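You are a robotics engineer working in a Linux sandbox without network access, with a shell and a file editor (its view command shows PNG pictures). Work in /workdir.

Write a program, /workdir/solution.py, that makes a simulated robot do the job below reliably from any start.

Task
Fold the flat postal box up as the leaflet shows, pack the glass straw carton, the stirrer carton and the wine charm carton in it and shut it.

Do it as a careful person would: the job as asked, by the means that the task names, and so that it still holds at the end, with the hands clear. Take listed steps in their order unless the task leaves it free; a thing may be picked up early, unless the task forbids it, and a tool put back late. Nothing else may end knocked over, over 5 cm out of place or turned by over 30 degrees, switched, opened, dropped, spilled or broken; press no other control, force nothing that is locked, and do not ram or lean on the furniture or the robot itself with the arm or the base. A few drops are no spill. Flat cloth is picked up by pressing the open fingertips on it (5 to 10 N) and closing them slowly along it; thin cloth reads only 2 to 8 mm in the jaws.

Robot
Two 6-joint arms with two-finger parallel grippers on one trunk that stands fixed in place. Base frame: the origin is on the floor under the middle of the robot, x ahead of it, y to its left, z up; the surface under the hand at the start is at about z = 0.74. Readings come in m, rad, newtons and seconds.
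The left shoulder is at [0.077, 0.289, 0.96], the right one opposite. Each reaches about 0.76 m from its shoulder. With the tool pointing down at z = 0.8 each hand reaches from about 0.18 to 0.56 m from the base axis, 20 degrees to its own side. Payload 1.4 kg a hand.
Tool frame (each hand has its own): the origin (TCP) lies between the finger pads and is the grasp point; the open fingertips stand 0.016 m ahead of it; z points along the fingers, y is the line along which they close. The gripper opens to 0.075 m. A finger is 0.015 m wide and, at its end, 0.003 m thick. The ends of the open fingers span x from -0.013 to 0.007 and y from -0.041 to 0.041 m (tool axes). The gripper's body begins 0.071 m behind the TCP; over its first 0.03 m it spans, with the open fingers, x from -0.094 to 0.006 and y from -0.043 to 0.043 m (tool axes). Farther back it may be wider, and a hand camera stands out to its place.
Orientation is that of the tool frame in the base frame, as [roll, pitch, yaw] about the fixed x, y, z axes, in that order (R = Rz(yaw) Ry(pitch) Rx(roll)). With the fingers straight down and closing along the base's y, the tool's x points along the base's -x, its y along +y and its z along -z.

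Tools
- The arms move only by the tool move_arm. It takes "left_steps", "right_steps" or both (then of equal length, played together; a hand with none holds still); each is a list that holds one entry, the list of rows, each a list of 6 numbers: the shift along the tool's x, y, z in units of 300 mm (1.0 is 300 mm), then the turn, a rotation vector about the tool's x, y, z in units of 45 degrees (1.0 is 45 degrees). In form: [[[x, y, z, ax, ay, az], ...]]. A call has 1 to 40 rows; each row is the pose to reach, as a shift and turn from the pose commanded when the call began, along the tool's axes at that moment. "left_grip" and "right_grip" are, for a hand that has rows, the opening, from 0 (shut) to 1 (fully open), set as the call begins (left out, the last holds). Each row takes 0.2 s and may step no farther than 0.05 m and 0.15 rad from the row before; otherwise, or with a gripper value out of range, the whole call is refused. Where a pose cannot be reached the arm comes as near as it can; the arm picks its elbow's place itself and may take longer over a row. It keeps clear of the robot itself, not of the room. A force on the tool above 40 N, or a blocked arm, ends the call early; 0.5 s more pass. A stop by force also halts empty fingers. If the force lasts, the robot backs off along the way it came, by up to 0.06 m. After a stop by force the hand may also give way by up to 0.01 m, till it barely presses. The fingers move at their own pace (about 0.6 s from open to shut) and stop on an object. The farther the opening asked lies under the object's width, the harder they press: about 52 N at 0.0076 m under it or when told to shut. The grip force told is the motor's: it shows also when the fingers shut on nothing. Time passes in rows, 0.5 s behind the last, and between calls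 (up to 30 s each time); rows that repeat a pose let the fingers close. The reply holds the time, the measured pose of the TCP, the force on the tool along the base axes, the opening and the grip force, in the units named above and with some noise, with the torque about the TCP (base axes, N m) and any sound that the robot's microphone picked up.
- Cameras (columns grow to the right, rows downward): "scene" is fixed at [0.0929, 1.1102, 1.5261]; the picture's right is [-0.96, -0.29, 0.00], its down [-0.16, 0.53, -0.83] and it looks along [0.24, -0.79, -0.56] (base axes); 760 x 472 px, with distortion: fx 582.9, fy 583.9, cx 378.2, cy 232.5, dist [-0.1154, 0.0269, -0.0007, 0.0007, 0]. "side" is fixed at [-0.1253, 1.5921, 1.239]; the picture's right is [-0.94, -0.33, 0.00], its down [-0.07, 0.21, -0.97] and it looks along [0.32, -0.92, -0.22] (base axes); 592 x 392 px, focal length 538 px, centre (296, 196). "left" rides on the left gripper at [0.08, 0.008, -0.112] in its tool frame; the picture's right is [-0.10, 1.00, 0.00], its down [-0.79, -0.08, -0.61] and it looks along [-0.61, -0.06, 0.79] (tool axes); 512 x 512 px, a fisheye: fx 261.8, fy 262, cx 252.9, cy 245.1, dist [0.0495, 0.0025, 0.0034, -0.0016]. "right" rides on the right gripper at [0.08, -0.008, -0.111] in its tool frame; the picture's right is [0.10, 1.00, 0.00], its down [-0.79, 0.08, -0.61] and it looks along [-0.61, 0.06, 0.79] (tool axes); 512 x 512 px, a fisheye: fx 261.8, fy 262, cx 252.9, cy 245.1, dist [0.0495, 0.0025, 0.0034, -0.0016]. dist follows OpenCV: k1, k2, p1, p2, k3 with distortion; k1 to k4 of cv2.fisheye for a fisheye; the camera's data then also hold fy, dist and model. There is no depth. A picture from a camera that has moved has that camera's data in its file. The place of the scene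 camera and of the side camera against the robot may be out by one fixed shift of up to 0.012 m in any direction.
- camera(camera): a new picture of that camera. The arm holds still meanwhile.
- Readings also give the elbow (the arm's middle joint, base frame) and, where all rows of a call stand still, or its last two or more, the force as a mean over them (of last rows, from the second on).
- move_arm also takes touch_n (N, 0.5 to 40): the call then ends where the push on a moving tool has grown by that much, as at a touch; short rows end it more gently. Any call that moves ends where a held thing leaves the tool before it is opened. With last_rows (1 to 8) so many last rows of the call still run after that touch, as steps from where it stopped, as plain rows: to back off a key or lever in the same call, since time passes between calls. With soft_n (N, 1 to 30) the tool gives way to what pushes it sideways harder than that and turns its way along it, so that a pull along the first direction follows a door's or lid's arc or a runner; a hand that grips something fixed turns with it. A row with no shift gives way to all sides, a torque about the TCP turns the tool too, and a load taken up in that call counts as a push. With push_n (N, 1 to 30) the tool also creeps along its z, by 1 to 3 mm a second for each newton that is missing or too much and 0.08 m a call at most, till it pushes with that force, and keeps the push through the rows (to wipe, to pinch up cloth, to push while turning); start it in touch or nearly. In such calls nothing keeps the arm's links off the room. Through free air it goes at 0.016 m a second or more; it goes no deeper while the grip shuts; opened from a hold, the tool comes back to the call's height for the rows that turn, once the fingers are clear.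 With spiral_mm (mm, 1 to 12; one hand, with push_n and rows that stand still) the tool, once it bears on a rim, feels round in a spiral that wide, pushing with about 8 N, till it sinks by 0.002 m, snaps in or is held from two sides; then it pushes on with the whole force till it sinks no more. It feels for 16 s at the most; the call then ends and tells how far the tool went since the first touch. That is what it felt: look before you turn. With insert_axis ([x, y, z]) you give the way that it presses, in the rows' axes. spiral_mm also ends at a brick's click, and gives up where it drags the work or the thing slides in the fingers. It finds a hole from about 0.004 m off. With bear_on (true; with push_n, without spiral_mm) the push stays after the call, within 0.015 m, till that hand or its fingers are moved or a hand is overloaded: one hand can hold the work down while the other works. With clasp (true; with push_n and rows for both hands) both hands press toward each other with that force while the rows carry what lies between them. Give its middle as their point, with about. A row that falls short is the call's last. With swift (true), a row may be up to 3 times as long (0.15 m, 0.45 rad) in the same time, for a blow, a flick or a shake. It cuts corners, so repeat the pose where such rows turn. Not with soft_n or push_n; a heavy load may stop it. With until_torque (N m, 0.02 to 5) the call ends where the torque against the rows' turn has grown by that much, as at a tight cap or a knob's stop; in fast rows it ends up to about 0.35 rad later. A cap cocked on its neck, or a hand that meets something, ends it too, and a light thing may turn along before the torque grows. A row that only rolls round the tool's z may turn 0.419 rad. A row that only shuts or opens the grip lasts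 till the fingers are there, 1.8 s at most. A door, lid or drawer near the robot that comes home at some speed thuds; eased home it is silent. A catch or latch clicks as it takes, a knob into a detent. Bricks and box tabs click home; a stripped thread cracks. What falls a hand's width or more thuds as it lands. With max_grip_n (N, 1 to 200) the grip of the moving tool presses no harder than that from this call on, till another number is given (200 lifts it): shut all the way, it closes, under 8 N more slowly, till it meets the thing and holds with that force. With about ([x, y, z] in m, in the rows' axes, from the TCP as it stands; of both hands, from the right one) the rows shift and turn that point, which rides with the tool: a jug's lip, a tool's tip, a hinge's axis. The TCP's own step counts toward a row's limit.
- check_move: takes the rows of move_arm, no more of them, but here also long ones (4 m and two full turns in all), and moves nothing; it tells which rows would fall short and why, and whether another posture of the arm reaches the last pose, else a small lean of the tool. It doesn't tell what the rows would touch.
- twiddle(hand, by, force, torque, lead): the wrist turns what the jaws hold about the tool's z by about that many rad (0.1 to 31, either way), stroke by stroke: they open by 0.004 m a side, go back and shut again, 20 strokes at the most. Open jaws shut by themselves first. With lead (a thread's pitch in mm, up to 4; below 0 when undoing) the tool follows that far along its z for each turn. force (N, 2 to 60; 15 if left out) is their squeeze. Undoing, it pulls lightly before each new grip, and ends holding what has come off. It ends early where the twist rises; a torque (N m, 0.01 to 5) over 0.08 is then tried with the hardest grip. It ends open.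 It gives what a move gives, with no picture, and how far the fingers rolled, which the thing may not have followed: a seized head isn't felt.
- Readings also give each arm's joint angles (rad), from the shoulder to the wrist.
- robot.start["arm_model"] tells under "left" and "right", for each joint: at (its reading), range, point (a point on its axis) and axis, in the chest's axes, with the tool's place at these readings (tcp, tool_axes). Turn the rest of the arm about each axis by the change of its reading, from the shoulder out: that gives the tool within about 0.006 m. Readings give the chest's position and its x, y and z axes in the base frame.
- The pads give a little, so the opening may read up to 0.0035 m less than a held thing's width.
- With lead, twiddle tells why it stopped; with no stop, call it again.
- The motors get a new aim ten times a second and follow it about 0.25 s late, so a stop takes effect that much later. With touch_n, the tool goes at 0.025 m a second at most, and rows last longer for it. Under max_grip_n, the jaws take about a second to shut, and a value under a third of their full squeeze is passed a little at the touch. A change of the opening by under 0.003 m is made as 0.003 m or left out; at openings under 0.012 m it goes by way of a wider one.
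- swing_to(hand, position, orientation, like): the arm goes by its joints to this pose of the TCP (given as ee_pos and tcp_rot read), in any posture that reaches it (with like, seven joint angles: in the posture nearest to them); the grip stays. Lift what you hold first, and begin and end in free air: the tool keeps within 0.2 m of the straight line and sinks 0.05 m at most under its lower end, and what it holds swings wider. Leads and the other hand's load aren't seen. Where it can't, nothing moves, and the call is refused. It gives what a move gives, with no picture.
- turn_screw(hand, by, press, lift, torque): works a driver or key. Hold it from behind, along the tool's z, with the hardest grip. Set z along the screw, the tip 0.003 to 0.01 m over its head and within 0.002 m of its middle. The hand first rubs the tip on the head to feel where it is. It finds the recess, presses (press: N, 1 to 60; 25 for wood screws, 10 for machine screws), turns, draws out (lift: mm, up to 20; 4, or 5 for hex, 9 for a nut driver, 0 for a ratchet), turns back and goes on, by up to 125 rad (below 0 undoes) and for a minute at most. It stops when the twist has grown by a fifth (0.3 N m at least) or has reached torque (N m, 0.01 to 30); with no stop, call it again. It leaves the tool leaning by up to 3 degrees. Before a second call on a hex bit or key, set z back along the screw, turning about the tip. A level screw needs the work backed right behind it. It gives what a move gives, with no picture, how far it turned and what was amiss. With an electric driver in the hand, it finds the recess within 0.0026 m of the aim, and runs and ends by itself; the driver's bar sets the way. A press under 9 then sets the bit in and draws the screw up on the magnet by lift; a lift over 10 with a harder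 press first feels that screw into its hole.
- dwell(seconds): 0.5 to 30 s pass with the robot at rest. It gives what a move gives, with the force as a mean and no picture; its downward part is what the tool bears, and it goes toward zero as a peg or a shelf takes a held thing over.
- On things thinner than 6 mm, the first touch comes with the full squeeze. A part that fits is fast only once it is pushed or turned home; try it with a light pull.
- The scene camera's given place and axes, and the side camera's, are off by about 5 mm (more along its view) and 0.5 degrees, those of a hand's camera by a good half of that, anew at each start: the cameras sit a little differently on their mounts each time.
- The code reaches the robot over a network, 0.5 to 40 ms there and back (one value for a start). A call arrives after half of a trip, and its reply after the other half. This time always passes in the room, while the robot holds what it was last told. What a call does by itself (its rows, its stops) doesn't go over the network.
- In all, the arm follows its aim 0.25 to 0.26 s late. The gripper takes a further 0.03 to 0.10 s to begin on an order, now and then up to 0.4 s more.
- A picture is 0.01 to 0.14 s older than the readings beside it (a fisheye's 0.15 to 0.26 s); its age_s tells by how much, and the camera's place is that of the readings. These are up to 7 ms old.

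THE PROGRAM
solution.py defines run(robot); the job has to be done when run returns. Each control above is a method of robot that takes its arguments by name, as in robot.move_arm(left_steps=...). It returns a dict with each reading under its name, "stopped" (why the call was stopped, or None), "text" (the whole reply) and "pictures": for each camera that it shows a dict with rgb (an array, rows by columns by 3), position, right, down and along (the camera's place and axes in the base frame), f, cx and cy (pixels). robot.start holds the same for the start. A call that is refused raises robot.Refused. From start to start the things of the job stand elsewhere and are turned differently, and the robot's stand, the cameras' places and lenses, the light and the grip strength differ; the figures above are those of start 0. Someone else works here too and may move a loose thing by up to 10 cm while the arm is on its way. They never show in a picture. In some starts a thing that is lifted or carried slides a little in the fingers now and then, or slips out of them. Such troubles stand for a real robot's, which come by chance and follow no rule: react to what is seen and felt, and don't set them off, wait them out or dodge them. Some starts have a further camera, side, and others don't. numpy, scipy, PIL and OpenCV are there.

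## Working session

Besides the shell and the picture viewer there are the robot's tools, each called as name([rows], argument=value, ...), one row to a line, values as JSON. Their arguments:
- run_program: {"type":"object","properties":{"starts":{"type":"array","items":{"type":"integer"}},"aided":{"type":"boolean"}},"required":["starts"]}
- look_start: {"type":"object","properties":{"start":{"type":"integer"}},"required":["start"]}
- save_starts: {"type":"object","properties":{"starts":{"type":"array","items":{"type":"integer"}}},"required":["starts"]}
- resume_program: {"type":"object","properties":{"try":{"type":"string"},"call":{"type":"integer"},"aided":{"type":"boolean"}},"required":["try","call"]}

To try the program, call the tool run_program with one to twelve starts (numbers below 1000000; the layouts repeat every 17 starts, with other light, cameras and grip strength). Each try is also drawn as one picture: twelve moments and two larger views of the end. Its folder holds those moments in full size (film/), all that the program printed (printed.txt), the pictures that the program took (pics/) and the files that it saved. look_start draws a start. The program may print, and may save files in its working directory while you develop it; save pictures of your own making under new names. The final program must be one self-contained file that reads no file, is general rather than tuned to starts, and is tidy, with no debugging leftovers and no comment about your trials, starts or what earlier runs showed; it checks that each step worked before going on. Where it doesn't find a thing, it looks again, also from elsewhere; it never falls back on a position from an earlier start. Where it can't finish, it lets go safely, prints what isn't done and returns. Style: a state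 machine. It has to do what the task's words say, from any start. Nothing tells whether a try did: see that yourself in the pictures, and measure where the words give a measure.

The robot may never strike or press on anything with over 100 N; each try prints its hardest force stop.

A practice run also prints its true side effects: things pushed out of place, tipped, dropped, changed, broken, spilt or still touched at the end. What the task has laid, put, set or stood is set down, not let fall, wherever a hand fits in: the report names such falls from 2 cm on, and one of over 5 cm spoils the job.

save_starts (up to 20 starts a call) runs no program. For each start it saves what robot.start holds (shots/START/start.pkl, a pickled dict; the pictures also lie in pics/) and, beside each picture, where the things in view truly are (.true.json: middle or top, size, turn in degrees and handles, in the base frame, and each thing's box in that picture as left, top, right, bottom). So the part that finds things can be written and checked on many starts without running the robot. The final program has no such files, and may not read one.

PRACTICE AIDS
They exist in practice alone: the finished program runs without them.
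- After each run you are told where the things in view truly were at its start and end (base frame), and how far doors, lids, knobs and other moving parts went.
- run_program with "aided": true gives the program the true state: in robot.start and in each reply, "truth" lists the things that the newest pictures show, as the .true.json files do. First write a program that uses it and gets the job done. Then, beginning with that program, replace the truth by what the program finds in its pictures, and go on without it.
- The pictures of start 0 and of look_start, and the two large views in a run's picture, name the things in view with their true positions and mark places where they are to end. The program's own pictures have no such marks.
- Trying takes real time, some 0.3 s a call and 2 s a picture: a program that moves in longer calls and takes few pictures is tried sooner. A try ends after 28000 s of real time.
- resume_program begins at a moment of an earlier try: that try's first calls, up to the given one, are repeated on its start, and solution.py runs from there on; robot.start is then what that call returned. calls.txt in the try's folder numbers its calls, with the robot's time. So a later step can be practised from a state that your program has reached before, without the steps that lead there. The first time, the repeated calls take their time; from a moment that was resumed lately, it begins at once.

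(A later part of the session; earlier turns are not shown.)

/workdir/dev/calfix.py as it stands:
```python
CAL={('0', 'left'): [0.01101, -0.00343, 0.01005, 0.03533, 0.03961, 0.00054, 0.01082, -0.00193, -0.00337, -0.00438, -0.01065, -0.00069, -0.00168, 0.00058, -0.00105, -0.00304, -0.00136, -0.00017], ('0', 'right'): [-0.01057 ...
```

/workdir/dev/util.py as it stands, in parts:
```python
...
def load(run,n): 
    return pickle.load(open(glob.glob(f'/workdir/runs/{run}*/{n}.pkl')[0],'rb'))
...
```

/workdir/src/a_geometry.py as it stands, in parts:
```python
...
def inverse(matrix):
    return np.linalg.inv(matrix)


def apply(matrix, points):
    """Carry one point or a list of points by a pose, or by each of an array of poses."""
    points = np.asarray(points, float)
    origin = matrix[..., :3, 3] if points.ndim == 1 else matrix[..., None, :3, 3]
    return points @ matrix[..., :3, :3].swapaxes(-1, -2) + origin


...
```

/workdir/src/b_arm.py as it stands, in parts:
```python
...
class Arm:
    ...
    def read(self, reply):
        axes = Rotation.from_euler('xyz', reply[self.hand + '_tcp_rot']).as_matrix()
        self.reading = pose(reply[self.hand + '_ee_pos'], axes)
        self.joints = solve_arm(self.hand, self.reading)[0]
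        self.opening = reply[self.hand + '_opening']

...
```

```bash
cd /workdir/dev; sed -n 57,93p ops.py; sed -n 212,242p ops.py; sed -n 104,139p plan.py; grep -n "jaw" plan.py | head; sed -n '/^def jaw_way/,/^def [a-i]/p' plan.py | head -50
```

```text
    def arc(s,name,angles,radial):
        """for each stage, the directions in which the hand makes up for its give, and by how much at most"""
        R=s.world.B[:3,:3]; return [[(R@n,0.025),(R@d,radial)] for _,d,n,_ in (hinge(name,a) for a in angles)]
    def raise_edge(s,name):
        b=s.b; c,k=s.begin(edge_lifts(s.world,name),'lift '+name,1); h=c.hand; B=s.world.B; out=B[:3,:3]@hinge(name,{})[1]; edge=c.ways[2]; push=-edge.F@out
        b.move({k.hand:k.ways[0].shifted(0,-UP*k.force+out*push*0.4)}); s.watch=FAMILY[name][:3 if name in 'IP' else 1]; near=c.ways[1]
        def seat(push):
            down=-UP*min(6,push*0.6)
            b.move({h:[near,near.shifted(-UP*0.002,-UP*2),edge.shifted(0,-UP*3-out*min(push,6)),edge.shifted(0,down-out*min(push,7)),edge.shifted(0,down-out*push)]},step=0.005)
            off=b.at(h)-edge.p; s.trace+=f' seat {off@out*1e3:.1f} {off[2]*1e3:.1f} {s.now(1)}:'
            return edge.shifted(np.clip(off,-0.005,0.005)) if off@out>-0.012 else None
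        def prime():
            w=seat(8); z0=b.at(h)[2]
            if not w: return
            for up in np.arange(-2.5,7,0.9):
                b.move({h:w.shifted(UP*0.002,UP*up-out*8)}); rise=b.at(h)[2]-z0; s.trace+=f' {rise*1e3:.1f}={s.now(1)}'
                if rise>(0.006 if name in 'IP' else 0.002): break
            b.move({h:[w.shifted(UP*rise,UP*(up-1)),w.shifted(UP*(rise+0.001)+out*0.012)]},step=0.004); s.trace+=' | '+s.now(1)
        def lift(first,last):
            w=seat(push); ways=c.ways[2+first:last]; d=w and w.p-ways[0].p
            held=w and s.turn(h,[ways[0].shifted(d,edge.F)]+[x.shifted(d,x.F) for x in ways[1:]],s.normals(name,c.angles[2+first:last]),0.004,0.9)
            if held: b.wait(2); s.trace+=' held '+s.now()
            here=Way(b.at(h),edge.R,at=edge.at); b.way[h]=b.way[h].shifted(0) if held else here
            b.move({h:[here.shifted(out*0.02+UP*0.004)] if held else [here,here.shifted(UP*0.04),near.shifted(UP*0.04)]})
            log(s.trace,'|' if held else 'slip',s.now()); s.trace=''
            return held
        for attempt in range(4):
            s.trace=''; s.look()
            if name in 'IP':
                if lift(0,None): break
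                continue
            if s.world.ang[name]>16: break
            if s.world.ang[name]<4:
                prime()
                if not lift(0,6): continue
            if lift(1,None): break
        b.move({h:b.way[h].shifted(UP*0.04)}); s.done(c,k)
    def raise_flap(s):
        b=s.b; c,k=s.begin(flap_raises(s.world),'raise',0.53); h=c.hand; B=s.world.B; o=''; s.watch=['B','D','P']
        b.move({h:c.ways[1]},step=0.012); b.let_go(h,0.)
        for w in c.ways[2:12]:
            b.move({h:w},step=0.012); o+=' '+s.now()+'(%.0f,%.0f)'%tuple(((b.at(h)-w.p)@B[:3,:3]*1e3)[::2])
        log(o); b.wait(8); report(b,B,'held',SIDE)
        b.move({h:c.ways[12:14]}); report(b,B,'back',(h,)); b.let_go(h,0.4); b.move({h:c.ways[14]},step=0.015); s.done(c,k)
    def jaw_lift(s,name,top=56,G=11,N=24,A=6):
        b=s.b; c=jaw_lifts(s.world,name); h=c.hand; L=WIDTH[name]; N=min(N,c.force); s.watch=[name]
        log('jaw',name,h,c.key,f'{c.room*1e3:.0f} N {c.force:.0f}'); s.park(OTHER[h]); s.travel(h,c.ways[0],1)
        for stage in range(5):
            s.look(); rest=max(s.world.ang[name],0); B=s.world.B; o=B[:3,:3]@hinge(name,{})[1]
            if rest>16: break
            way=lambda *a,**k:jaw_way(name,*c.key,*a,**k).within(B); a=min(0.069-L*np.cos(np.radians(rest)),0.048); path=jaw_path(L,a,rest,top); r0=path[0][1]; first=way(a,r0,0.075); low=(0,-2*(r0<0))
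            b.move({h:[first.shifted(UP*0.06),first.shifted(UP*0.012),first.shifted(UP*0.005),first.shifted(UP*0.001),way(a,r0,0.075,2,(0,low[1]/2)),way(a,r0,0.075,14,low)]})
            def state():
                T=b.T(h); y=T[:3,1]*c.key[1]; w=b.r[h+'_opening']; p=app(T,[b.way[h].at[0],-c.key[1]*w/2,0.015])-first.p
                return f'[{s.now()} w{w*1e3:.1f} r{np.degrees(np.arcsin(y[2])):.0f} p{p@o*1e3:.0f} G{b.r[h+"_grasp_force"]:.0f}]'
            t=f'rest {rest:.0f} a {a*1e3:.0f} '
            if rest<45: b.let_go(h,0.,max_grip_n=5); t+=state(); w=b.r[h+'_opening']; a=w-L*np.cos(np.radians(rest)); path=jaw_path(L,a,rest,top)
            for i,(angle,roll,w,f) in enumerate(path):
                stick=angle-roll<53 and rest<45
                b.move({h:way(a,roll,w,N,(0,f),A*np.interp(angle,[25,50],[1,0.3]))},{h:0. if stick else w/0.075},max_grip_n=G+0.4*(i%2)); t+=f' {angle:.0f}/{w*1e3:.0f}'+state()
                if b.r[h+'_opening']<w-0.012 or roll>15: break
            if b.r[h+'_opening']<w-0.012: b.let_go(h,0.9)
            else: b.wait(6 if angle>140 else 3)
            log(t,'held',state())
            last=b.way[h]; back=path[0]
            for angle,roll,w,f in path[i::-3][1:4] if angle>100 else []: b.move({h:way(a,roll,w,N*0.6)},{h:min(w+0.004,0.075)/0.075})
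            b.move({h:way(a,roll,0.075,3)},{h:1.},max_grip_n=200); b.move({h:[way(a,roll,0.075),way(a,roll*0.5,0.075).shifted(UP*0.06)]}); report(b,B,'free',())
        log('call',b.calls)
def spots_for(name):
    e,aside,force,m=EDGE[name]; _,out,_,axis=hinge(name,{}); out,axis=out[:2],axis[:2]
    deep=(-0.015,0,0.015) if name=='P' else (-0.02,0,0.03)
    return [e+axis*aside*k for k in (0,-1,1)],[(m+axis*aside*k+out*d,3*d) for k in (0,-1,1) for d in deep],force
LIFT=(0,3,6,9,12,16,20,25,30,36)
def side_spots(name):
    s=1 if name=='L' else -1
    return [((u,s*v),3*v-abs(u)*1.5) for u in (-0.11,-0.05,0,0.05,0.11) for v in (-0.04,-0.01,0.02)]
def pad_leans(inward):
    """ways to set one pad of the open jaws against an edge that lies flat: axes, the pad's lowest point, merit"""
    az=np.degrees(np.arctan2(inward[1],inward[0])); out=[]
    for side,turn,roll in product((0,-10,10,-20,20,-30,30),(0,-12,12),(90,-90)):
        R=rz(az+turn)@ry(-4)@rx(side)@rz(roll)@DOWN; y=-np.sign(R[:,1]@inward)*0.0375
        x=0.001 if side==0 else min((-0.005,0.007),key=lambda x:R[2,0]*x)
        if side==turn==0 or side and R[:,0]@inward*np.sign(x)>0.1: out.append((R,np.array([x,y,0.015]),-abs(side)/60))
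    return out
LID=[{'B':0.68*a,'D':min(0.4*a,11+0.1*a)} for a in (0,2,4,7,10,14,19,25,32,40)]
def edge_lifts(world,name):
    """raise a panel that lies flat by the friction of a pad that pushes on its edge"""
    out=hinge(name,{})[1]; push=10.
    if name=='I':
        spots=[(-0.188,v) for v in (0,-0.02,0.02)]; stages=[({'F':a,'T':min(a*0.7,11),'I':min(a*0.62,10)},min(a*0.2,2.)) for a in (0,1.2,2.5,5,8,12,17,23,30)]
        holds=[((u,v),-abs(v)*3-u) for u in (-0.04,0,0.04) for v in (-0.02,0,0.02)]; push=10.
    elif name=='P':
        spots=[(0.318,v) for v in (0,-0.04,0.04)]; stages=[({'B':a,'D':min(a*0.75,9),'P':min(a*0.2,2)},min(a*0.12,1.4)) for a in (0,0.7,1.5,3,5,8,12,17,23,30)]
        holds=[((u,v),-abs(v)*3+u) for u in (-0.04,-0.02,0,0.02) for v in (-0.04,0,0.04)]; push=5.
    else:
        spots,holds,force=spots_for(name); stages=[({name:a},force*min(a/12.7,1)) for a in (0,6,13,22,30,38,46,54)]
    def steps(spot,R,at):
        way=lambda ang,F:Way(app(panel_poses(ang)[name],[*spot,0]),R,F,at); first=way({},(0,0,0))
        yield first.shifted(out*0.014+UP*0.05),0.075,{}
        yield first.shifted(out*0.014+UP*0.002),0.075,{}
        for ang,force in stages:
            _,d,n,_=hinge(name,ang); yield way(ang,n*force-d*push*np.interp(d[2],[0.6,0.9],[1,0.3])),0.075,ang
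    options=[(m-0.1*(k>0),h,partial(steps,p,R,at)) for R,at,m in pad_leans(-out) for h in SIDE for k,p in enumerate(spots)]
    return best_pair(stances(world,options,FAMILY[name]+('floor','D')),lambda h:holders(world,h,holds,[{},stages[-1][0]],max(10,1.4*push)),world.B[:3,:3]@hinge(name,{})[3])
113:    """ways to set one pad of the open jaws against an edge that lies flat: axes, the pad's lowest point, merit"""
250:    """sweep the front wall up with shut fingers, then roll the inner wall over it between the opened jaws"""
263:    """the jaws hold a panel by its faces; the fingers point at its crease, turned by `slant` in its plane"""
293:    """the jaws on a wall of the box"""
359:def jaw_way(name,along,flip,side,a,roll,w,N=0.,outer=(0,0),A=0.):
366:def jaw_path(L,a,rest,top):
381:def jaw_lifts(world,name):
383:        a=0.069-WIDTH[name]; yield jaw_way(name,along,flip,side,a,-2,0.075).shifted(UP*0.06),0.075,{}
384:        for t,a,roll,w in ((0,a,-2,0.075),(55,a,32,0.06),(150,0.045,32,0.015)): yield jaw_way(name,along,flip,side,a,roll,w),w,{name:t}
def jaw_way(name,along,flip,side,a,roll,w,N=0.,outer=(0,0),A=0.):
    """the inner fingertip presses the blank `a` inside of the crease; the other one stands `w` from it, raised by `roll`"""
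    c,o,_,axis=hinge(name,{}); e=np.array([*EDGE[name][0],0.]); c=c+axis*((e-c)@axis+along); inner=c*[1,1,0]-o*a+UP*CARD
    y=o*np.cos(np.radians(roll))+UP*np.sin(np.radians(roll)); z=np.cross(y,axis); z=z if z[2]<0 else -z; lift=-z*outer[1]
    z=rotvec(y*np.radians(side))@z; R=np.column_stack([np.cross(y*flip,z),y*flip,z])
    x=0.001 if side==0 else min((-0.005,0.007),key=lambda x:R[2,0]*x)
    return Way(inner,R,lift-UP*N-o*A,np.array([x,-flip*w/2,0.015]),np.cross(y*w,lift))
def jaw_path(L,a,rest,top):
    """angle of the panel, roll of the hand, opening and the lift of the outer finger"""
    def row(angle,roll):
        d,r=np.radians([angle-roll,roll]); reach=L if d<np.pi/2 else a*np.sin(r)/np.sin(d)
        w=reach*np.cos(d)+a*np.cos(r)+0.0015*np.sin(d)*(angle>0); f=0.19/reach*min((angle-rest)/13,1)
        return angle,roll,w,f*np.cos(d)*(1 if rest<2 or d>np.pi/2 else np.interp(d,[0.1,0.5],[0.7,0]))
    first=-2.4 if rest<45 else 8; margin=L*np.sin(np.radians(rest-first))-a*np.sin(np.radians(first)); out=[]
    for roll in first+np.array([0,2,4.5,7,10,13.5,17,21,25,29,33,37]):
        if roll>35: break
        out.append(row(roll+np.degrees(np.arcsin(min((margin+a*np.sin(np.radians(roll)))/L,0.94))),roll))
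    angle,roll=out[-1][:2]
    if angle-roll>52:
        end=min(top,roll+np.degrees(np.arccos(-(a*np.cos(np.radians(roll))-0.006)/L)))
        out+=[row(t,roll) for t in np.linspace(angle,end,int((end-angle)/14)+2)[1:]]
    return [r for r in out if r[0]<=top+0.1]
def jaw_lifts(world,name):
    def steps(along,flip,side):
        a=0.069-WIDTH[name]; yield jaw_way(name,along,flip,side,a,-2,0.075).shifted(UP*0.06),0.075,{}
        for t,a,roll,w in ((0,a,-2,0.075),(55,a,32,0.06),(150,0.045,32,0.015)): yield jaw_way(name,along,flip,side,a,roll,w),w,{name:t}
    out=[]
    for h,along,flip,side in product(SIDE,(0,),(1,-1),(0,-12,12,-25,25)):
        c=Stance(world,h,steps(along,flip,side),-abs(side)/100,FAMILY[name]+('floor','D')); c.key=along,flip,side
        if c.room>0: c.force=min(strength(h,c.ways[1]),25); c.merit+=c.force/10; out.append(c)
    return best(out)

TUCKS=((55,9,0),(66,11,0),(78,13,0),(87,16,0),(88,26,0),(88,36,0),(88,45,0),(88,49,0.25),(88,52,0.5),(88,55,0.75),(88,59,1),(88,65,1),(88,71,1),(88,75,1),(88,78,0.95))
def tucks(world):
    """a fingertip on the flap swings the lid over, bends the flap in and lowers it behind the front wall"""
    rest={k:world.ang[k] for k in 'BDP'}
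    def steps(v,side,roll,back,front):
        def way(ang,t,f=0):
            R=ry(back-(back+front)*t)@rx(side)@rz(roll)@DOWN; w=against('P',ang,(0.299,v),R)
            return w.shifted(0,hinge('P',ang)[2]*1.5*(1-f)-hinge('D',ang)[1]*8*f)
        first=way(rest,0); out=-hinge('P',rest)[2]
        yield first.shifted(out*0.02+UP*0.04),0,{}
        yield first.shifted(out*0.015),0,{}
        yield first,0,{}
        for b,d,f in TUCKS:
            if b+d<rest['B']+rest['D']+5: continue
            ang={'B':b,'D':max(d,rest['D']),'P':rest['P']+(107-rest['P'])*f}; yield way(ang,min((b+d-41)/100,1),min(f*4,1)),0,ang
    options=[(-abs(side)/150-abs(v)*3,h,partial(steps,v,side,roll,back,front)) for h in SIDE for v in (0,-0.03,0.03) for side in (0,-15,15,-30,30) for roll in (90,135,180,225,270) for back in (0,15) for front in ((12,22) if roll==180 else (22,30) if roll%180==90 else (25,) if roll in (135,225) else ())]
    workers=stances(world,options,('P','T','I'),40)
    for c in workers: c.ways.insert(3,c.ways[-1])
```

```bash
cd /workdir; cat > src/rec.py <<'E'
import pickle,sys,glob,numpy as np
np.set_printoptions(precision=3,suppress=True,linewidth=200)
exec(open('/workdir/src/a_geometry.py').read()); exec(open('/workdir/src/b_arm.py').read()); exec(open('/workdir/dev/calfix.py').read())
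run,st,a,b,h=sys.argv[1:6]; names=sys.argv[6:]
R=pickle.load(open(f'/workdir/runs/{int(run):03d}_start{st}/rec.pkl','rb'))
for k in R:
    if int(a)<=k['call']<=int(b):
        w=k['ways'][h]; r=k['r']; B=k['box']
        print(k['call'],k['name'][:4],f"t={k['time']:.1f}",'aim',apply(inverse(B),w['point'])*1000//1,'F',np.round(w['force']@B[:3,:3]),'got',np.round(np.array(r[h+'_contact_force'])@B[:3,:3]),f"op={r[h+'_opening']*1000:.1f} g={r[h+'_grasp_force']:.0f}",' '.join(f"{n}={k['angles'].get(n,np.nan):.1f}" for n in names),'' if k['place'] is None else np.round((k['place'][:2]-B[:2,3])@B[:2,:2]*1000,1))
E
python3 src/rec.py 84 0 6 82 left side_l; python3 src/rec.py 84 9 119 132 left side_l
```

```text
7 move t=10.6 aim [-1. 85. 62.] F [0. 0. 0.] got [0. 1. 4.] op=75.0 g=0 side_l=0.0 [0. 0.]
8 dwel t=11.6 aim [-1. 85. 62.] F [0. 0. 0.] got [0. 1. 2.] op=75.0 g=0 side_l=0.0 [0. 0.]
10 move t=14.9 aim [ 0. 85.  3.] F [ -0.  -0. -16.] got [ 4.  0. 18.] op=74.9 g=0 side_l=0.0 [0. 0.]
11 move t=20.8 aim [ 0. 85.  3.] F [ -0.  -0. -16.] got [-1.  0. 18.] op=72.5 g=3 side_l=0.0 [-0.  1.]
12 move t=22.1 aim [-1. 82.  3.] F [ -0.  -6. -24.] got [ 3.  8. 25.] op=68.6 g=13 side_l=0.2 [0.1 1.8]
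13 move t=22.8 aim [-1. 82.  3.] F [ -0.  -6. -23.] got [ 2.  6. 20.] op=68.5 g=12 side_l=4.0 [-0.1  1.8]
14 move t=23.7 aim [-1. 82.  3.] F [  0.  -6. -22.] got [-2.  6. 19.] op=68.4 g=11 side_l=7.2 [-0.1  1.8]
15 move t=24.4 aim [-1. 82.  3.] F [ -0.  -6. -21.] got [-4.  7. 17.] op=68.2 g=11 side_l=10.5 [-0.1  1.8]
16 move t=25.1 aim [-1. 82.  3.] F [ -0.  -6. -20.] got [-5.  7. 16.] op=67.9 g=9 side_l=14.4 [-0.1  1.8]
17 move t=25.8 aim [-1. 82.  3.] F [ -0.  -7. -21.] got [-3.  8. 20.] op=67.6 g=8 side_l=18.9 [-0.1  1.8]
18 move t=27.1 aim [-1. 82.  3.] F [  0.  -7. -21.] got [-2.  7. 19.] op=66.2 g=9 side_l=23.5 [-0.1  1.8]
19 move t=28.3 aim [-1. 82.  3.] F [  0.  -7. -21.] got [ 0.  7. 18.] op=64.1 g=8 side_l=28.8 [-0.1  1.8]
20 dwel t=31.9 aim [-1. 82.  3.] F [  0.  -7. -21.] got [ 0.  7. 19.] op=64.1 g=7 side_l=28.7 [-0.  1.]
21 move t=34.0 aim [-1. 82.  3.] F [ 0.  0. -3.] got [ 5. -2.  1.] op=74.9 g=0 side_l=10.8 [-0.  1.]
22 move t=35.5 aim [-1. 82. 62.] F [0. 0. 0.] got [ 3. -1. -3.] op=75.0 g=0 side_l=10.8 [-0.  1.]
23 move t=38.3 aim [-40.  54. 104.] F [0. 0. 0.] got [ 3. -3. -2.] op=75.0 g=0 side_l=10.8 [-0.  1.]
24 dwel t=39.3 aim [-40.  54. 104.] F [0. 0. 0.] got [ 3. -2. -1.] op=75.0 g=0 side_l=10.8 [-0.  1.]
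26 move t=43.9 aim [-1. 84. 62.] F [0. 0. 0.] got [-7. -0.  1.] op=75.0 g=0 side_l=10.8 [0. 0.]
27 dwel t=44.9 aim [-1. 84. 62.] F [0. 0. 0.] got [-5. -0.  1.] op=75.0 g=0 side_l=10.8 [0. 0.]
29 move t=48.2 aim [-1. 84.  3.] F [ -0.  -0. -16.] got [ 3. -0. 18.] op=74.8 g=0 side_l=10.8 [0. 0.]
30 move t=54.6 aim [-1. 84.  3.] F [ -0.  -0. -16.] got [ 2. -1. 17.] op=69.1 g=4 side_l=10.8 [-0.1  2.8]
31 move t=55.9 aim [-1. 84.  3.] F [ -0.  -6. -24.] got [ 2.  8. 25.] op=66.8 g=8 side_l=11.1 [-0.1  3.2]
32 move t=56.8 aim [-1. 84.  3.] F [ -0.  -6. -24.] got [-0.  8. 21.] op=66.6 g=7 side_l=14.7 [-0.1  3. ]
33 move t=58.1 aim [-1. 84.  3.] F [  0.  -6. -23.] got [ 2.  7. 19.] op=63.7 g=7 side_l=18.4 [-0.1  2. ]
34 move t=59.3 aim [-1. 84.  3.] F [ -0.  -6. -23.] got [-2.  5. 19.] op=63.2 g=14 side_l=21.7 [-0.1  2. ]
35 move t=60.1 aim [-1. 84.  3.] F [  0.  -6. -23.] got [-2.  7. 20.] op=62.8 g=12 side_l=25.4 [-0.1  2. ]
36 move t=60.8 aim [-1. 84.  3.] F [ -0.  -6. -23.] got [-3.  7. 21.] op=62.3 g=9 side_l=29.9 [-0.1  2. ]
37 move t=62.5 aim [-1. 84.  3.] F [  0.  -5. -23.] got [-0.  6. 21.] op=57.0 g=8 side_l=32.8 [0.2 0. ]
38 move t=63.7 aim [-1. 84.  3.] F [ -0.  -4. -23.] got [ 0.  5. 20.] op=55.2 g=7 side_l=36.9 [ 0.2 -0.2]
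39 dwel t=67.2 aim [-1. 84.  3.] F [ -0.  -4. -23.] got [ 0.  6. 22.] op=55.2 g=7 side_l=36.9 [ 0.2 -0.2]
40 move t=69.5 aim [-1. 84.  3.] F [ 0.  0. -3.] got [ 1. -1.  1.] op=74.8 g=0 side_l=16.3 [ 0.2 -0.2]
41 move t=71.1 aim [-1. 84. 62.] F [0. 0. 0.] got [-5. -0. -1.] op=75.0 g=0 side_l=16.3 [ 0.2 -0.2]
42 move t=74.0 aim [-40.  53. 107.] F [0. 0. 0.] got [ 4. -3. -1.] op=75.0 g=0 side_l=16.3 [ 0.2 -0.2]
43 dwel t=75.1 aim [-40.  53. 107.] F [0. 0. 0.] got [ 4. -2. -0.] op=75.0 g=0 side_l=16.3 [ 0.2 -0.2]
45 move t=79.6 aim [-1. 83. 62.] F [0. 0. 0.] got [ 1. -2.  1.] op=75.0 g=0 side_l=16.3 [0. 0.]
46 dwel t=80.6 aim [-1. 83. 62.] F [0. 0. 0.] got [-1. -2.  1.] op=75.0 g=0 side_l=16.3 [0. 0.]
48 move t=83.9 aim [ 0. 83.  3.] F [ -0.  -0. -16.] got [-0. -2. 17.] op=74.8 g=0 side_l=16.3 [0. 0.]
49 move t=89.8 aim [ 0. 83.  3.] F [ -0.  -0. -16.] got [-2. -1. 17.] op=66.5 g=8 side_l=16.2 [-0.3  2.8]
50 move t=91.1 aim [ 0. 86.  3.] F [  0.  -6. -24.] got [-1.  7. 25.] op=66.4 g=8 side_l=16.3 [-0.3  2.6]
51 move t=92.3 aim [ 0. 86.  3.] F [ -0.  -6. -24.] got [ 0.  6. 23.] op=65.9 g=14 side_l=20.6 [-0.3  2.6]
52 move t=93.1 aim [ 0. 86.  3.] F [ -0.  -6. -24.] got [ 1.  7. 21.] op=65.6 g=13 side_l=23.9 [-0.3  2.6]
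53 move t=93.8 aim [ 0. 86.  3.] F [ -0.  -6. -23.] got [-3.  6. 19.] op=65.2 g=10 side_l=26.8 [-0.3  2.4]
54 move t=94.5 aim [ 0. 86.  3.] F [  0.  -5. -23.] got [-2.  6. 19.] op=64.7 g=7 side_l=31.0 [-0.3  2.4]
55 move t=95.7 aim [ 0. 86.  3.] F [ -0.  -5. -23.] got [-3.  5. 22.] op=63.2 g=9 side_l=35.4 [-0.3  2.4]
56 move t=97.0 aim [ 0. 86.  3.] F [  0.  -4. -24.] got [ 0.  4. 22.] op=57.9 g=7 side_l=38.6 [-0.   0.8]
57 move t=98.2 aim [ 0. 86.  3.] F [ -0.  -3. -24.] got [-2.  5. 22.] op=56.1 g=7 side_l=42.7 [-0.   0.8]
58 dwel t=101.8 aim [ 0. 86.  3.] F [ -0.  -3. -24.] got [-2.  4. 22.] op=56.1 g=7 side_l=42.7 [-0.   0.6]
59 move t=104.1 aim [ 0. 86.  3.] F [ 0.  0. -3.] got [ 2. -0.  1.] op=74.9 g=0 side_l=20.2 [-0.   0.6]
60 move t=105.6 aim [ 0. 86. 62.] F [0. 0. 0.] got [-0. -1. -3.] op=75.0 g=0 side_l=20.2 [-0.   0.6]
61 move t=108.6 aim [-40.  53. 109.] F [0. 0. 0.] got [ 3. -1. -2.] op=75.0 g=0 side_l=20.2 [-0.   0.6]
62 dwel t=109.6 aim [-40.  53. 109.] F [0. 0. 0.] got [ 2. -3. -1.] op=75.0 g=0 side_l=20.2 [-0.   0.6]
64 move t=114.1 aim [-1. 82. 63.] F [0. 0. 0.] got [-5. -1.  0.] op=75.0 g=0 side_l=20.2 [0. 0.]
65 dwel t=115.1 aim [-1. 82. 63.] F [0. 0. 0.] got [-4. -1.  0.] op=75.0 g=0 side_l=20.2 [0. 0.]
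67 move t=118.4 aim [ 0. 82.  3.] F [  0.  -0. -16.] got [-3. -1. 18.] op=74.8 g=0 side_l=20.2 [0. 0.]
68 move t=124.3 aim [ 0. 82.  3.] F [  0.  -0. -16.] got [-2. -1. 17.] op=69.1 g=4 side_l=20.1 [-0.3  2.4]
69 move t=125.7 aim [-1. 82.  3.] F [ -0.  -6. -24.] got [ 2.  8. 26.] op=66.9 g=9 side_l=20.3 [-0.3  2.8]
70 move t=126.4 aim [-1. 82.  3.] F [  0.  -6. -24.] got [ 2.  7. 23.] op=66.4 g=7 side_l=24.4 [-0.3  2.8]
71 move t=127.6 aim [-1. 82.  3.] F [ -0.  -6. -24.] got [ 2.  5. 20.] op=65.4 g=11 side_l=28.1 [-0.3  2.8]
72 move t=128.3 aim [-1. 82.  3.] F [  0.  -5. -24.] got [-2.  6. 19.] op=64.9 g=8 side_l=32.0 [-0.3  2.8]
73 move t=129.6 aim [-1. 82.  3.] F [  0.  -4. -24.] got [-2.  4. 21.] op=58.0 g=6 side_l=36.0 [-0.  1.]
74 move t=130.8 aim [-1. 82.  3.] F [  0.  -4. -24.] got [-2.  4. 22.] op=56.4 g=9 side_l=40.0 [-0.   0.8]
75 move t=132.0 aim [-1. 82.  3.] F [  0.  -3. -24.] got [ 2.  4. 21.] op=48.6 g=7 side_l=40.3 [ 0.5 -3.4]
76 move t=133.3 aim [-1. 82.  3.] F [  0.  -3. -24.] got [ 1.  3. 22.] op=66.6 g=0 side_l=20.7 [ 0.5 -3.4]
77 move t=135.7 aim [-1. 82.  3.] F [ 0.  0. -3.] got [ 7.  1. -1.] op=74.4 g=0 side_l=20.7 [ 0.5 -3.4]
78 move t=137.2 aim [-1. 82. 62.] F [0. 0. 0.] got [-5. -0. -2.] op=74.6 g=0 side_l=20.7 [ 0.5 -3.6]
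79 move t=140.1 aim [-40.  53. 109.] F [0. 0. 0.] got [ 2. -0. -1.] op=74.6 g=0 side_l=20.7 [ 0.5 -3.6]
80 dwel t=141.1 aim [-40.  53. 109.] F [0. 0. 0.] got [ 3. -2. -2.] op=74.6 g=0 side_l=20.7 [ 0.5 -3.6]
82 move t=145.3 aim [-1. 82. 62.] F [0. 0. 0.] got [-6. -1.  0.] op=74.6 g=0 side_l=20.7 [0. 0.]
120 move t=208.5 aim [-1. 81. 62.] F [0. 0. 0.] got [-1. -4.  1.] op=74.7 g=0 side_l=23.3 [0. 0.]
121 dwel t=209.5 aim [-1. 81. 62.] F [0. 0. 0.] got [-1. -0.  2.] op=74.7 g=0 side_l=23.3 [0. 0.]
123 move t=212.8 aim [ 0. 81.  3.] F [  0.  -0. -16.] got [ 1. -0. 20.] op=74.4 g=0 side_l=23.3 [0. 0.]
124 move t=218.8 aim [ 0. 81.  3.] F [  0.  -0. -16.] got [-1.  1. 19.] op=59.8 g=11 side_l=24.3 [-0.2  0.8]
125 move t=220.1 aim [ 0. 90.  3.] F [  0.  -6. -24.] got [-0.  1. 19.] op=59.2 g=8 side_l=23.9 [-0.2  0.8]
126 move t=221.3 aim [ 0. 90.  3.] F [ -0.  -6. -24.] got [ 0.  8. 23.] op=57.0 g=12 side_l=27.4 [0. 0.]
127 move t=222.1 aim [ 0. 90.  3.] F [ -0.  -5. -24.] got [ 1.  9. 24.] op=56.7 g=10 side_l=30.4 [0. 0.]
128 move t=222.8 aim [ 0. 90.  3.] F [  0.  -5. -24.] got [-1.  9. 23.] op=56.4 g=8 side_l=33.1 [0. 0.]
129 move t=224.0 aim [ 0. 90.  3.] F [ -0.  -4. -24.] got [-1.  5. 23.] op=52.1 g=12 side_l=37.5 [ 0.2 -1.2]
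130 move t=224.8 aim [ 0. 90.  3.] F [ -0.  -3. -24.] got [ 1.  9. 26.] op=51.5 g=9 side_l=41.3 [ 0.3 -1.4]
131 move t=225.5 aim [ 0. 90.  3.] F [  0.  -3. -24.] got [ 0.  7. 25.] op=51.2 g=6 side_l=45.7 [ 0.3 -1.4]
132 move t=226.2 aim [ 0. 90.  3.] F [  0.  -2. -24.] got [-0. -0.  2.] op=47.1 g=0 side_l=23.3 [-0.3 -3.5]
```

```bash
cd /workdir/runs; grep -A4 -H "lift I" */log.txt | cut -c1-260 | tail -70
```

```text
028_start0/log.txt:lift I left score -0.2 rooms 6 34 29 F 15 z [-0.0301 -0.5048 -0.8627] hold [0.04  0.    0.001]
028_start0/log.txt- 2/0/0(-0,5) 4/3/2(-1,5) 8/5/4(-1,5) 10/7/6(-1,5) 0/-0/0(-30,3) -> lf=1 rf=4 call 47
028_start0/log.txt-calls 47
--
031_start0/log.txt:lift I left score -0.3 rooms 5 28 27 F 18 z [-0.0449 -0.5016 -0.8639] hold [ 0.    -0.02   0.001]
031_start0/log.txt-HALT  ["left hand out of reach, approached as far as the arm can: row 1 (row 1: the arm would meet the robot's body; short by 0.007 m and 0.017 rad)"]
031_start0/log.txt-calls 46
--
034_start0/log.txt:lift I right score 1.5 rooms 24 26 24 F 19 z [ 0.0687 -0.1736 -0.9824] hold [0.04  0.02  0.001]
034_start0/log.txt-1.0: 0.1=0.3/0.0/0.2 0.5=0.6/0.0/0.2 1.2=1.0/0.0/0.2 1.0=1.1/0.0/0.2 1.4=1.3/0.0/0.2 3.9=2.3/0.5/0.2 5.9=3.0/1.0/0.7 6.5=3.1/1.2/0.8 | 0.8/1.2/0.9 | 1.2/1.2/0.9 5.1/3.3/2.8(1,3) 10.3/8.1/7.2(-1,2) 15.8/11.4/10.3(-0,-1) 20.2/11.4/10.3(6,-9) 2
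034_start0/log.txt--> F=6 T=-1 L=81 R=79 lf=79 rf=77 lb=79 rb=80 call 206
034_start0/log.txt-calls 206
--
037_start0/log.txt:lift I right score 1.7 rooms 23 31 40 F 19 z [ 0.0687 -0.1736 -0.9824] hold [0.04  0.    0.001]
037_start0/log.txt-1.1: 0.5=0.7/-0.1/0.2 0.8=0.8/-0.1/0.2 1.6=1.2/0.0/0.2 2.6=1.6/0.2/0.2 2.8=1.7/0.2/0.2 4.7=2.3/0.7/0.5 6.8=3.0/1.2/0.9 | 0.6/1.2/0.9 | 1.0/1.1/0.9 4.4/2.6/2.1(0,1) 10.6/8.4/7.5(-2,3) 15.0/12.0/10.9(-1,-1) 17.5/12.0/10.9(2,-7) 21.0/12.0/10.9(
037_start0/log.txt--> F=5 L=88 R=86 lf=79 rf=74 lb=80 rb=77 call 225
037_start0/log.txt-front right score 1.3 rooms 18 22 19 F 15 z [ 0.3796 -0.5    -0.7784] hold [0.055 0.    0.001]
037_start0/log.txt-  t=471 | r (-203 1 7) e(-1 1 -0) F(2 -1 -2) g0 | box -0 0 1 -0 0 F=5 L=88 R=86 lf=79 rf=74 lb=80 rb=77
```

```bash
cd /workdir/runs; ls -d 0[3-8]*; for f in 038*/log.txt 039*/log.txt 040*/log.txt 041*/log.txt 042*/log.txt; do echo $f; cut -c1-330 $f | grep -n -i -A3 "lift \|front" | head -16; done
```

```text
030_start0
031_start0
032_start0
033_start0
034_start0
035_start0
036_start0
037_start0
038_start0
039_start0
040_start0
041_start0
042_start0
043_start1
043_start2
043_start3
043_start4
043_start5
043_start6
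044_start0
045_start0
046_start0
047_start0
048_start0
049_start0
050_start0
051_start0
052_start0
053_start0
054_start0
055_start0
056_start0
057_start0
058_start0
059_start0
060_start0
061_start0
062_start0
063_start0
064_start0
065_start0
066_start0
067_start0
068_start0
069_start0
070_start0
071_start0
072_start0
073_start0
074_start0
075_start0
076_start0
077_start0
078_start0
079_start0
080_start0
081_start0
082_start0
083_start0
083_start13
083_start9
084_start0
084_start9
038_start0/log.txt
039_start0/log.txt
040_start0/log.txt
041_start0/log.txt
042_start0/log.txt
```

```bash
cd /workdir/runs; for f in 038 039 040 041 042; do echo $f; cut -c1-300 ${f}_start0/log.txt | head -24; done
```

```text
038
HALT  stopped in row 10 (right hand): the held thing left the tool; the commanded pose is now the measured one
calls 251
039
(slip stop)
HALT  ['right hand out of reach, approached as far as the arm can: row 4 (row 4: the arm would meet the other arm; short by 0.003 m and 0.0 rad)']
calls 252
040
(slip stop)
lifted t=502 | r (-31 4 7) e(8 4 5) F(2 -0 -4) g40 | box 9 4 1 -0 0 F=88 T=36 I=103 L=85 R=85 lf=89 lb=79 rb=77
down t=503 | r (-71 2 6) e(7 2 3) F(-2 0 -5) g40 | box 9 4 1 -0 0 F=88 T=36 I=103 L=85 R=85 lf=89 lb=79 rb=77
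close t=504 | r (-69 3 5) e(10 3 2) F(-2 -0 -6) g34 | box 10 4 2 -0 0 F=90 T=29 I=117 L=86 R=86 lf=90 lb=79 rb=77
 12.2
close t=505 | r (-68 3 6) e(10 3 3) F(-2 -0 -5) g27 | box 11 5 2 -0 0 F=90 T=37 I=120 L=86 R=86 lf=90 lb=79 rb=77
 9.9
(slip stop)
(slip stop)
close t=510 | r (-69 2 6) e(9 2 3) F(-2 1 -4) g18 | box 11 4 2 -0 0 F=90 T=45 I=122 L=87 R=87 lf=90 lb=79 rb=76
 3.3
close t=510 | r (-68 2 6) e(10 2 3) F(-2 0 -4) g12 | box 11 4 1 -0 0 F=90 T=52 I=123 L=88 R=88 lf=90 lb=79 rb=76
 22.4
close t=511 | r (-69 1 6) e(9 1 3) F(-2 0 -5) g8 | box 11 4 4 1 2 F=91 T=57 I=123 L=88 R=88 lf=90 lb=79 rb=76 B=-1
 51.4
open t=515 | r (-73 1 6) e(6 1 3) F(-1 0 -4) g30 | box 7 3 1 1 0 F=90 T=50 I=118 L=88 R=88 lf=90 lb=79 rb=76
up t=518 | r (-84 3 74) e(-5 3 -9) F(1 -1 2) g28 | box -15 4 55 -0 8 F=89 T=41 I=115 L=88 R=88 lf=90 lb=79 rb=76 B=-1
up t=522 | r (-420 39 228) e(-1 -1 -2) F(0 1 2) g28 | box -367 50 188 4 28 F=89 T=42 I=114 L=88 R=88 lf=90 lb=79 rb=76 B=-1
['stopped', 'text', 'time', 'left_ee_pos', 'left_tcp_rot', 'left_contact_force', 'left_torque', 'left_opening', 'left_grasp_force', 'left_joint angles', 'left_elbow', 'right_ee_pos', 'right_tcp_rot', 'right_contact_force', 'right_torque', 'right_opening', 'right_grasp_force', 'right_joint angles', '
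calls 267
041
(slip stop)
down t=496 | r (-79 -0 7) e(-1 -0 4) F(1 -1 -8) g40 | box -1 -0 1 -0 0 F=88 T=38 I=101 L=85 R=85 lf=89 lb=80 rb=77
(slip stop)
lifted t=500 | r (-80 -1 7) e(-1 -1 4) F(1 -1 -8) g40 | box -1 -0 1 -0 0 F=88 T=38 I=101 L=85 R=85 lf=89 lb=79 rb=77
close t=501 | r (-74 -1 6) e(4 -1 3) F(-1 0 -6) g31 | box 4 -1 1 -0 0 F=89 T=38 I=114 L=86 R=86 lf=90 lb=79 rb=77
 5.2
close t=502 | r (-71 -1 7) e(7 -1 4) F(-1 1 -6) g22 | box 5 -1 1 -0 0 F=90 T=41 I=121 L=87 R=87 lf=90 lb=79 rb=77
 13.2
close t=502 | r (-70 -1 6) e(8 -1 3) F(-2 1 -5) g14 | box 7 -1 2 -0 0 F=90 T=49 I=123 L=87 R=87 lf=90 lb=79 rb=77
 14.3
0.006469221166958396 [-0.2404  0.2432 -0.9397] [-0.066  -0.0754  0.058 ]
call 260
press t=516 | l (-66 -73 58) e(0 3 0) F(-1 -1 -8) g0 | r (-71 -1 6) e(7 -1 3) F(-2 1 -4) g13 | box 7 -1 2 -0 0 F=90 T=55 I=120 L=88 R=88 lf=90 lb=79 rb=77
 5.4
press t=518 | l (-66 -72 58) e(1 3 -0) F(-1 -1 -14) g0 | r (-71 -1 6) e(7 -1 3) F(-2 1 -4) g13 | box 7 -1 2 -0 0 F=90 T=56 I=119 L=88 R=88 lf=90 lb=79 rb=77
 5.2
press t=519 | l (-64 -73 56) e(2 3 -2) F(-1 -1 -20) g0 | r (-71 -1 6) e(7 -1 3) F(-2 1 -4) g12 | box 7 -1 1 -0 0 F=90 T=69 I=108 L=88 R=88 lf=90 lb=79 rb=77
 3.3
press t=520 | l (-63 -72 55) e(3 4 -3) F(-1 -1 -25) g0 | r (-71 -1 6) e(7 -1 3) F(-2 1 -4) g12 | box 7 -1 1 -0 0 F=90 T=69 I=108 L=88 R=88 lf=90 lb=79 rb=77
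 3.4
clamp t=521 | l (-63 -71 54) e(3 4 -4) F(-1 -1 -26) g0 | r (-73 -1 6) e(5 -1 3) F(-1 1 -5) g8 | box 7 -1 2 -0 1 F=90 T=70 I=110 L=88 R=88 lf=90 lb=79 rb=76 B=-1
 51.9
open t=522 | r (-85 0 7) e(-7 0 4) F(3 -2 -7) g45 | box 7 -1 1 -0 0 F=90 T=81 I=98 L=89 R=89 lf=90 lb=79 rb=76 heard:click, click
up t=526 | r (-85 1 7) e(-7 1 4) F(3 -2 -7) g45 | box 7 -1 1 -0 0 F=90 T=81 I=98 L=89 R=89 lf=90 lb=79 rb=76
042
tip left 75 0.026302885141492253
  t=546 | l (-52 3 64) e(7 3 -11) F(1 4 6) g9 | box 14 1 20 0 12 lb=79 rb=76 B=8 D=3
  t=547 | l (-29 1 99) e(7 1 -8) F(1 4 6) g9 | box 25 0 41 1 24 lb=79 rb=77 B=15 D=9
  t=548 | l (1 -2 132) e(5 -2 -1) F(1 2 3) g9 | box 39 -3 65 2 37 lb=79 rb=77 B=18 D=19
  t=549 | l (38 -2 163) e(5 -2 13) F(-2 -5 -3) g10 | box 58 -3 89 2 52 lb=80 rb=79 B=21 D=31
  t=551 | l (80 -2 183) e(8 -2 27) F(-4 -11 -10) g10 | box 80 -4 108 2 67 lb=81 rb=80 B=25 D=42
-> t=563 | l (-73 17 79) e(0 -0 -5) F(0 2 4) g42 | box -0 2 1 0 0 lb=81 rb=81 B=26 D=14
call 284
slide left 1.0 27
slid t=574 | l (-71 2 79) e(2 2 -8) F(0 -0 3) g34 | box -17 1 24 0 17 lb=80 rb=80 B=24 D=14
call 291
Traceback (most recent call last):
  File "solution.py", line 270, in run
    try: experiment(b)
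         ~~~~~~~~~~^^^
  File "solution.py", line 684, in experiment
    if w.ang.get('lw',0)<85: j.turn_wing('lw')
                             ~~~~~~~~~~~^^^^^^
  File "solution.py", line 666, in turn_wing
    b=s.b; c,k=s.begin(wing_turns(s.world,name),name,0.6); h=c.hand; B=s.world.B; o=''
               ~~~~~~~^^^^^^^^^^^^^^^^^^^^^^^^^^^^^^^^^^^
  File "solution.py", line 587, in begin
    (c,k),top=pair; b=s.b; h=c.hand; B=s.world.B
    ^^^^^
```

```bash
cd /workdir; python3 src/rec.py 84 0 484 522 left front top inner | cut -c1-170;  python3 src/rec.py 84 0 158 172 left side_r | cut -c1-170
```

```text
485 move t=880.6 aim [-120.   -1.    3.] F [  0.   0. -16.] got [ 0. -1. 18.] op=74.7 g=0 front=-0.1 top=0.2 inner=0.4 [0. 0.]
486 move t=886.5 aim [-120.   -1.    3.] F [  0.   0. -16.] got [ 0. -1. 18.] op=64.4 g=3 front=-0.0 top=0.5 inner=0.2 [-2.4  0.1]
487 move t=887.9 aim [-124.    0.    3.] F [  6.  -0. -24.] got [-8.  1. 24.] op=60.7 g=11 front=-0.1 top=0.9 inner=-0.1 [-2.4  0.1]
488 move t=888.6 aim [-124.    0.    3.] F [  6.  -0. -23.] got [-7.  1. 20.] op=60.6 g=11 front=-0.1 top=1.9 inner=1.0 [-2.4  0.1]
489 move t=889.3 aim [-124.    0.    3.] F [  6.  -0. -22.] got [-10.  -2.  19.] op=60.6 g=10 front=-0.1 top=3.2 inner=2.7 [-2.4  0.1]
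490 move t=890.0 aim [-124.    0.    3.] F [  6.   0. -22.] got [-9. -2. 19.] op=60.5 g=10 front=-0.1 top=4.6 inner=4.4 [-2.2  0.1]
491 move t=890.8 aim [-124.    0.    3.] F [  6.   0. -21.] got [-10.  -2.  18.] op=60.3 g=9 front=-0.1 top=6.3 inner=6.1 [-2.2  0.1]
492 move t=891.5 aim [-124.    0.    3.] F [  7.   0. -20.] got [-9. -1. 17.] op=60.1 g=8 front=-0.1 top=8.3 inner=8.1 [-2.   0.1]
493 move t=892.2 aim [-124.    0.    3.] F [  7.   0. -20.] got [-12.  -3.  17.] op=59.9 g=7 front=-0.1 top=10.4 inner=10.1 [-0.8  0.2]
494 move t=893.4 aim [-124.    0.    3.] F [  7.   0. -21.] got [-10.  -2.  17.] op=58.3 g=8 front=-0.1 top=12.0 inner=12.1 [3.2 0.3]
495 dwel t=897.0 aim [-124.    0.    3.] F [  7.   0. -21.] got [-9. -1. 18.] op=58.3 g=8 front=-0.1 top=12.0 inner=12.1 [3.2 0.3]
496 move t=899.2 aim [-124.    0.    3.] F [ 0.  0. -3.] got [3. 2. 1.] op=75.0 g=0 front=-0.0 top=0.6 inner=-0.1 [9.7 1.4]
497 move t=900.7 aim [-124.    0.   62.] F [0. 0. 0.] got [ 3.  4. -3.] op=75.0 g=0 front=-0.0 top=0.6 inner=-0.1 [9.7 1.4]
498 move t=902.6 aim [-155.   52.  121.] F [0. 0. 0.] got [-2. -1. -1.] op=75.0 g=0 front=-0.0 top=0.6 inner=-0.1 [9.7 1.4]
499 dwel t=903.6 aim [-155.   52.  121.] F [0. 0. 0.] got [-3. -3. -0.] op=75.0 g=0 front=-0.0 top=0.6 inner=-0.1 [9.7 1.4]
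501 move t=906.3 aim [-164.   51.  121.] F [0. 0. 0.] got [-3. -3. -1.] op=75.0 g=0 front=-0.0 top=0.6 inner=-0.1 [0. 0.]
502 dwel t=907.3 aim [-164.   51.  121.] F [0. 0. 0.] got [-4. -3. -1.] op=75.0 g=0 front=-0.0 top=0.6 inner=-0.1 [0. 0.]
504 move t=910.0 aim [-164.   51.  121.] F [0. 0. 0.] got [-4. -3. -0.] op=75.0 g=0 front=-0.0 top=0.6 inner=-0.1 [0. 0.]
505 move t=912.2 aim [-119.    0.   63.] F [0. 0. 0.] got [ 7.  9. -1.] op=75.0 g=0 front=-0.0 top=0.6 inner=-0.1 [0. 0.]
506 dwel t=913.2 aim [-119.    0.   63.] F [0. 0. 0.] got [4. 5. 0.] op=75.0 g=0 front=-0.0 top=0.6 inner=-0.1 [0. 0.]
508 move t=916.5 aim [-119.   -1.    3.] F [  0.  -0. -16.] got [-2. -3. 17.] op=74.8 g=0 front=-0.0 top=0.6 inner=-0.1 [0. 0.]
509 move t=922.4 aim [-119.   -1.    3.] F [  0.  -0. -16.] got [-1. -1. 17.] op=70.2 g=4 front=-0.0 top=0.6 inner=-0.1 [-1.6 -0.3]
510 move t=923.7 aim [-118.    0.    3.] F [  6.  -0. -24.] got [-10.  -3.  20.] op=67.6 g=7 front=-0.1 top=1.0 inner=0.1 [-1.6 -0.3]
511 move t=924.5 aim [-118.    0.    3.] F [  6.   0. -23.] got [-10.  -2.  19.] op=67.6 g=7 front=-0.1 top=1.8 inner=1.1 [-1.4 -0.3]
512 move t=925.7 aim [-118.    0.    3.] F [  6.  -0. -22.] got [-9. -2. 19.] op=65.7 g=12 front=-0.1 top=3.4 inner=3.4 [-1.4 -0.3]
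513 move t=926.4 aim [-118.    0.    3.] F [  6.   0. -21.] got [-11.  -3.  18.] op=65.6 g=11 front=-0.1 top=4.8 inner=4.7 [-1.4 -0.3]
514 move t=927.2 aim [-118.    0.    3.] F [  6.   0. -20.] got [-11.  -3.  16.] op=65.4 g=10 front=-0.1 top=6.7 inner=6.6 [-1.4 -0.3]
515 move t=927.9 aim [-118.    0.    3.] F [  7.   0. -20.] got [-10.  -2.  17.] op=65.1 g=8 front=-0.1 top=8.8 inner=8.5 [-0.6 -0.4]
516 move t=928.7 aim [-118.    0.    3.] F [  7.   0. -20.] got [-10.  -2.  16.] op=64.8 g=7 front=-0.1 top=10.7 inner=10.3 [ 1.6 -0.1]
517 move t=929.4 aim [-118.    0.    3.] F [  6.  -0. -21.] got [-10.  -2.  16.] op=62.2 g=8 front=-0.1 top=13.0 inner=12.7 [ 2.4 -0.1]
518 dwel t=932.9 aim [-118.    0.    3.] F [  6.  -0. -21.] got [-10.  -1.  16.] op=62.2 g=8 front=-0.1 top=13.0 inner=12.7 [ 2.6 -0.1]
519 move t=935.0 aim [-118.    0.    3.] F [ 0.  0. -3.] got [ 1. -2. -0.] op=75.0 g=0 front=-0.0 top=0.3 inner=0.0 [ 4.  -0.2]
520 move t=936.5 aim [-118.    0.   62.] F [0. 0. 0.] got [ 3.  2. -3.] op=75.0 g=0 front=-0.0 top=0.3 inner=0.0 [ 4.  -0.2]
521 move t=938.3 aim [-154.   52.  123.] F [0. 0. 0.] got [-6. -6. -0.] op=75.0 g=0 front=-0.0 top=0.3 inner=0.0 [ 4.  -0.2]
522 dwel t=939.3 aim [-154.   52.  123.] F [0. 0. 0.] got [-4. -3.  0.] op=75.0 g=0 front=-0.0 top=0.3 inner=0.0 [ 4.  -0.2]
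158 move t=287.7 aim [  0. -86.   3.] F [  0.   0. -16.] got [ 1. -0. 17.] op=74.7 g=0 side_r=0.2 [0. 0.]
159 move t=293.6 aim [  0. -86.   3.] F [  0.   0. -16.] got [-2.  3. 17.] op=68.1 g=8 side_r=0.1 [-0.2 -2.4]
160 move t=294.9 aim [ -1. -87.   3.] F [  0.   6. -24.] got [  5. -11.  21.] op=68.0 g=7 side_r=0.1 [-0.2 -2.4]
161 move t=295.7 aim [ -1. -87.   3.] F [ -0.   6. -23.] got [ 3. -9. 20.] op=68.0 g=7 side_r=2.6 [-0.2 -2.4]
162 move t=296.4 aim [ -1. -87.   3.] F [  0.   6. -22.] got [ 3. -9. 19.] op=67.8 g=6 side_r=6.0 [-0.2 -2.4]
163 move t=297.1 aim [ -1. -87.   3.] F [  0.   6. -22.] got [ 3. -9. 19.] op=66.7 g=15 side_r=9.3 [-0.2 -2.4]
164 move t=297.8 aim [ -1. -87.   3.] F [ -0.   6. -21.] got [  3. -10.  18.] op=66.5 g=14 side_r=12.9 [-0.2 -2.2]
165 move t=298.6 aim [ -1. -87.   3.] F [  0.   7. -21.] got [  4. -11.  17.] op=65.2 g=7 side_r=16.2 [0. 0.]
166 move t=299.9 aim [ -1. -87.   3.] F [  0.   7. -21.] got [  3. -10.  18.] op=63.6 g=8 side_r=19.9 [-0.  1.]
167 move t=301.3 aim [ -1. -87.   3.] F [ -0.   7. -21.] got [ 1. -7. 18.] op=44.6 g=0 side_r=3.9 [0.2 1.6]
168 move t=302.6 aim [ -1. -87.   3.] F [ -0.   7. -21.] got [ 2. -7. 18.] op=66.7 g=0 side_r=4.0 [0.3 4.6]
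169 move t=304.7 aim [ -1. -87.   3.] F [ 0.  0. -3.] got [-0.  1.  0.] op=74.7 g=0 side_r=4.0 [0.7 6.6]
170 move t=306.2 aim [ -1. -87.  62.] F [0. 0. 0.] got [-1.  1. -3.] op=74.7 g=0 side_r=4.0 [0.7 6.6]
171 move t=308.8 aim [ -53. -129.  123.] F [0. 0. 0.] got [ 4. -4. -1.] op=74.7 g=0 side_r=4.0 [0.7 6.6]
172 dwel t=309.8 aim [ -53. -129.  123.] F [0. 0. 0.] got [ 3. -3. -0.] op=74.7 g=0 side_r=4.0 [0.7 6.6]
```

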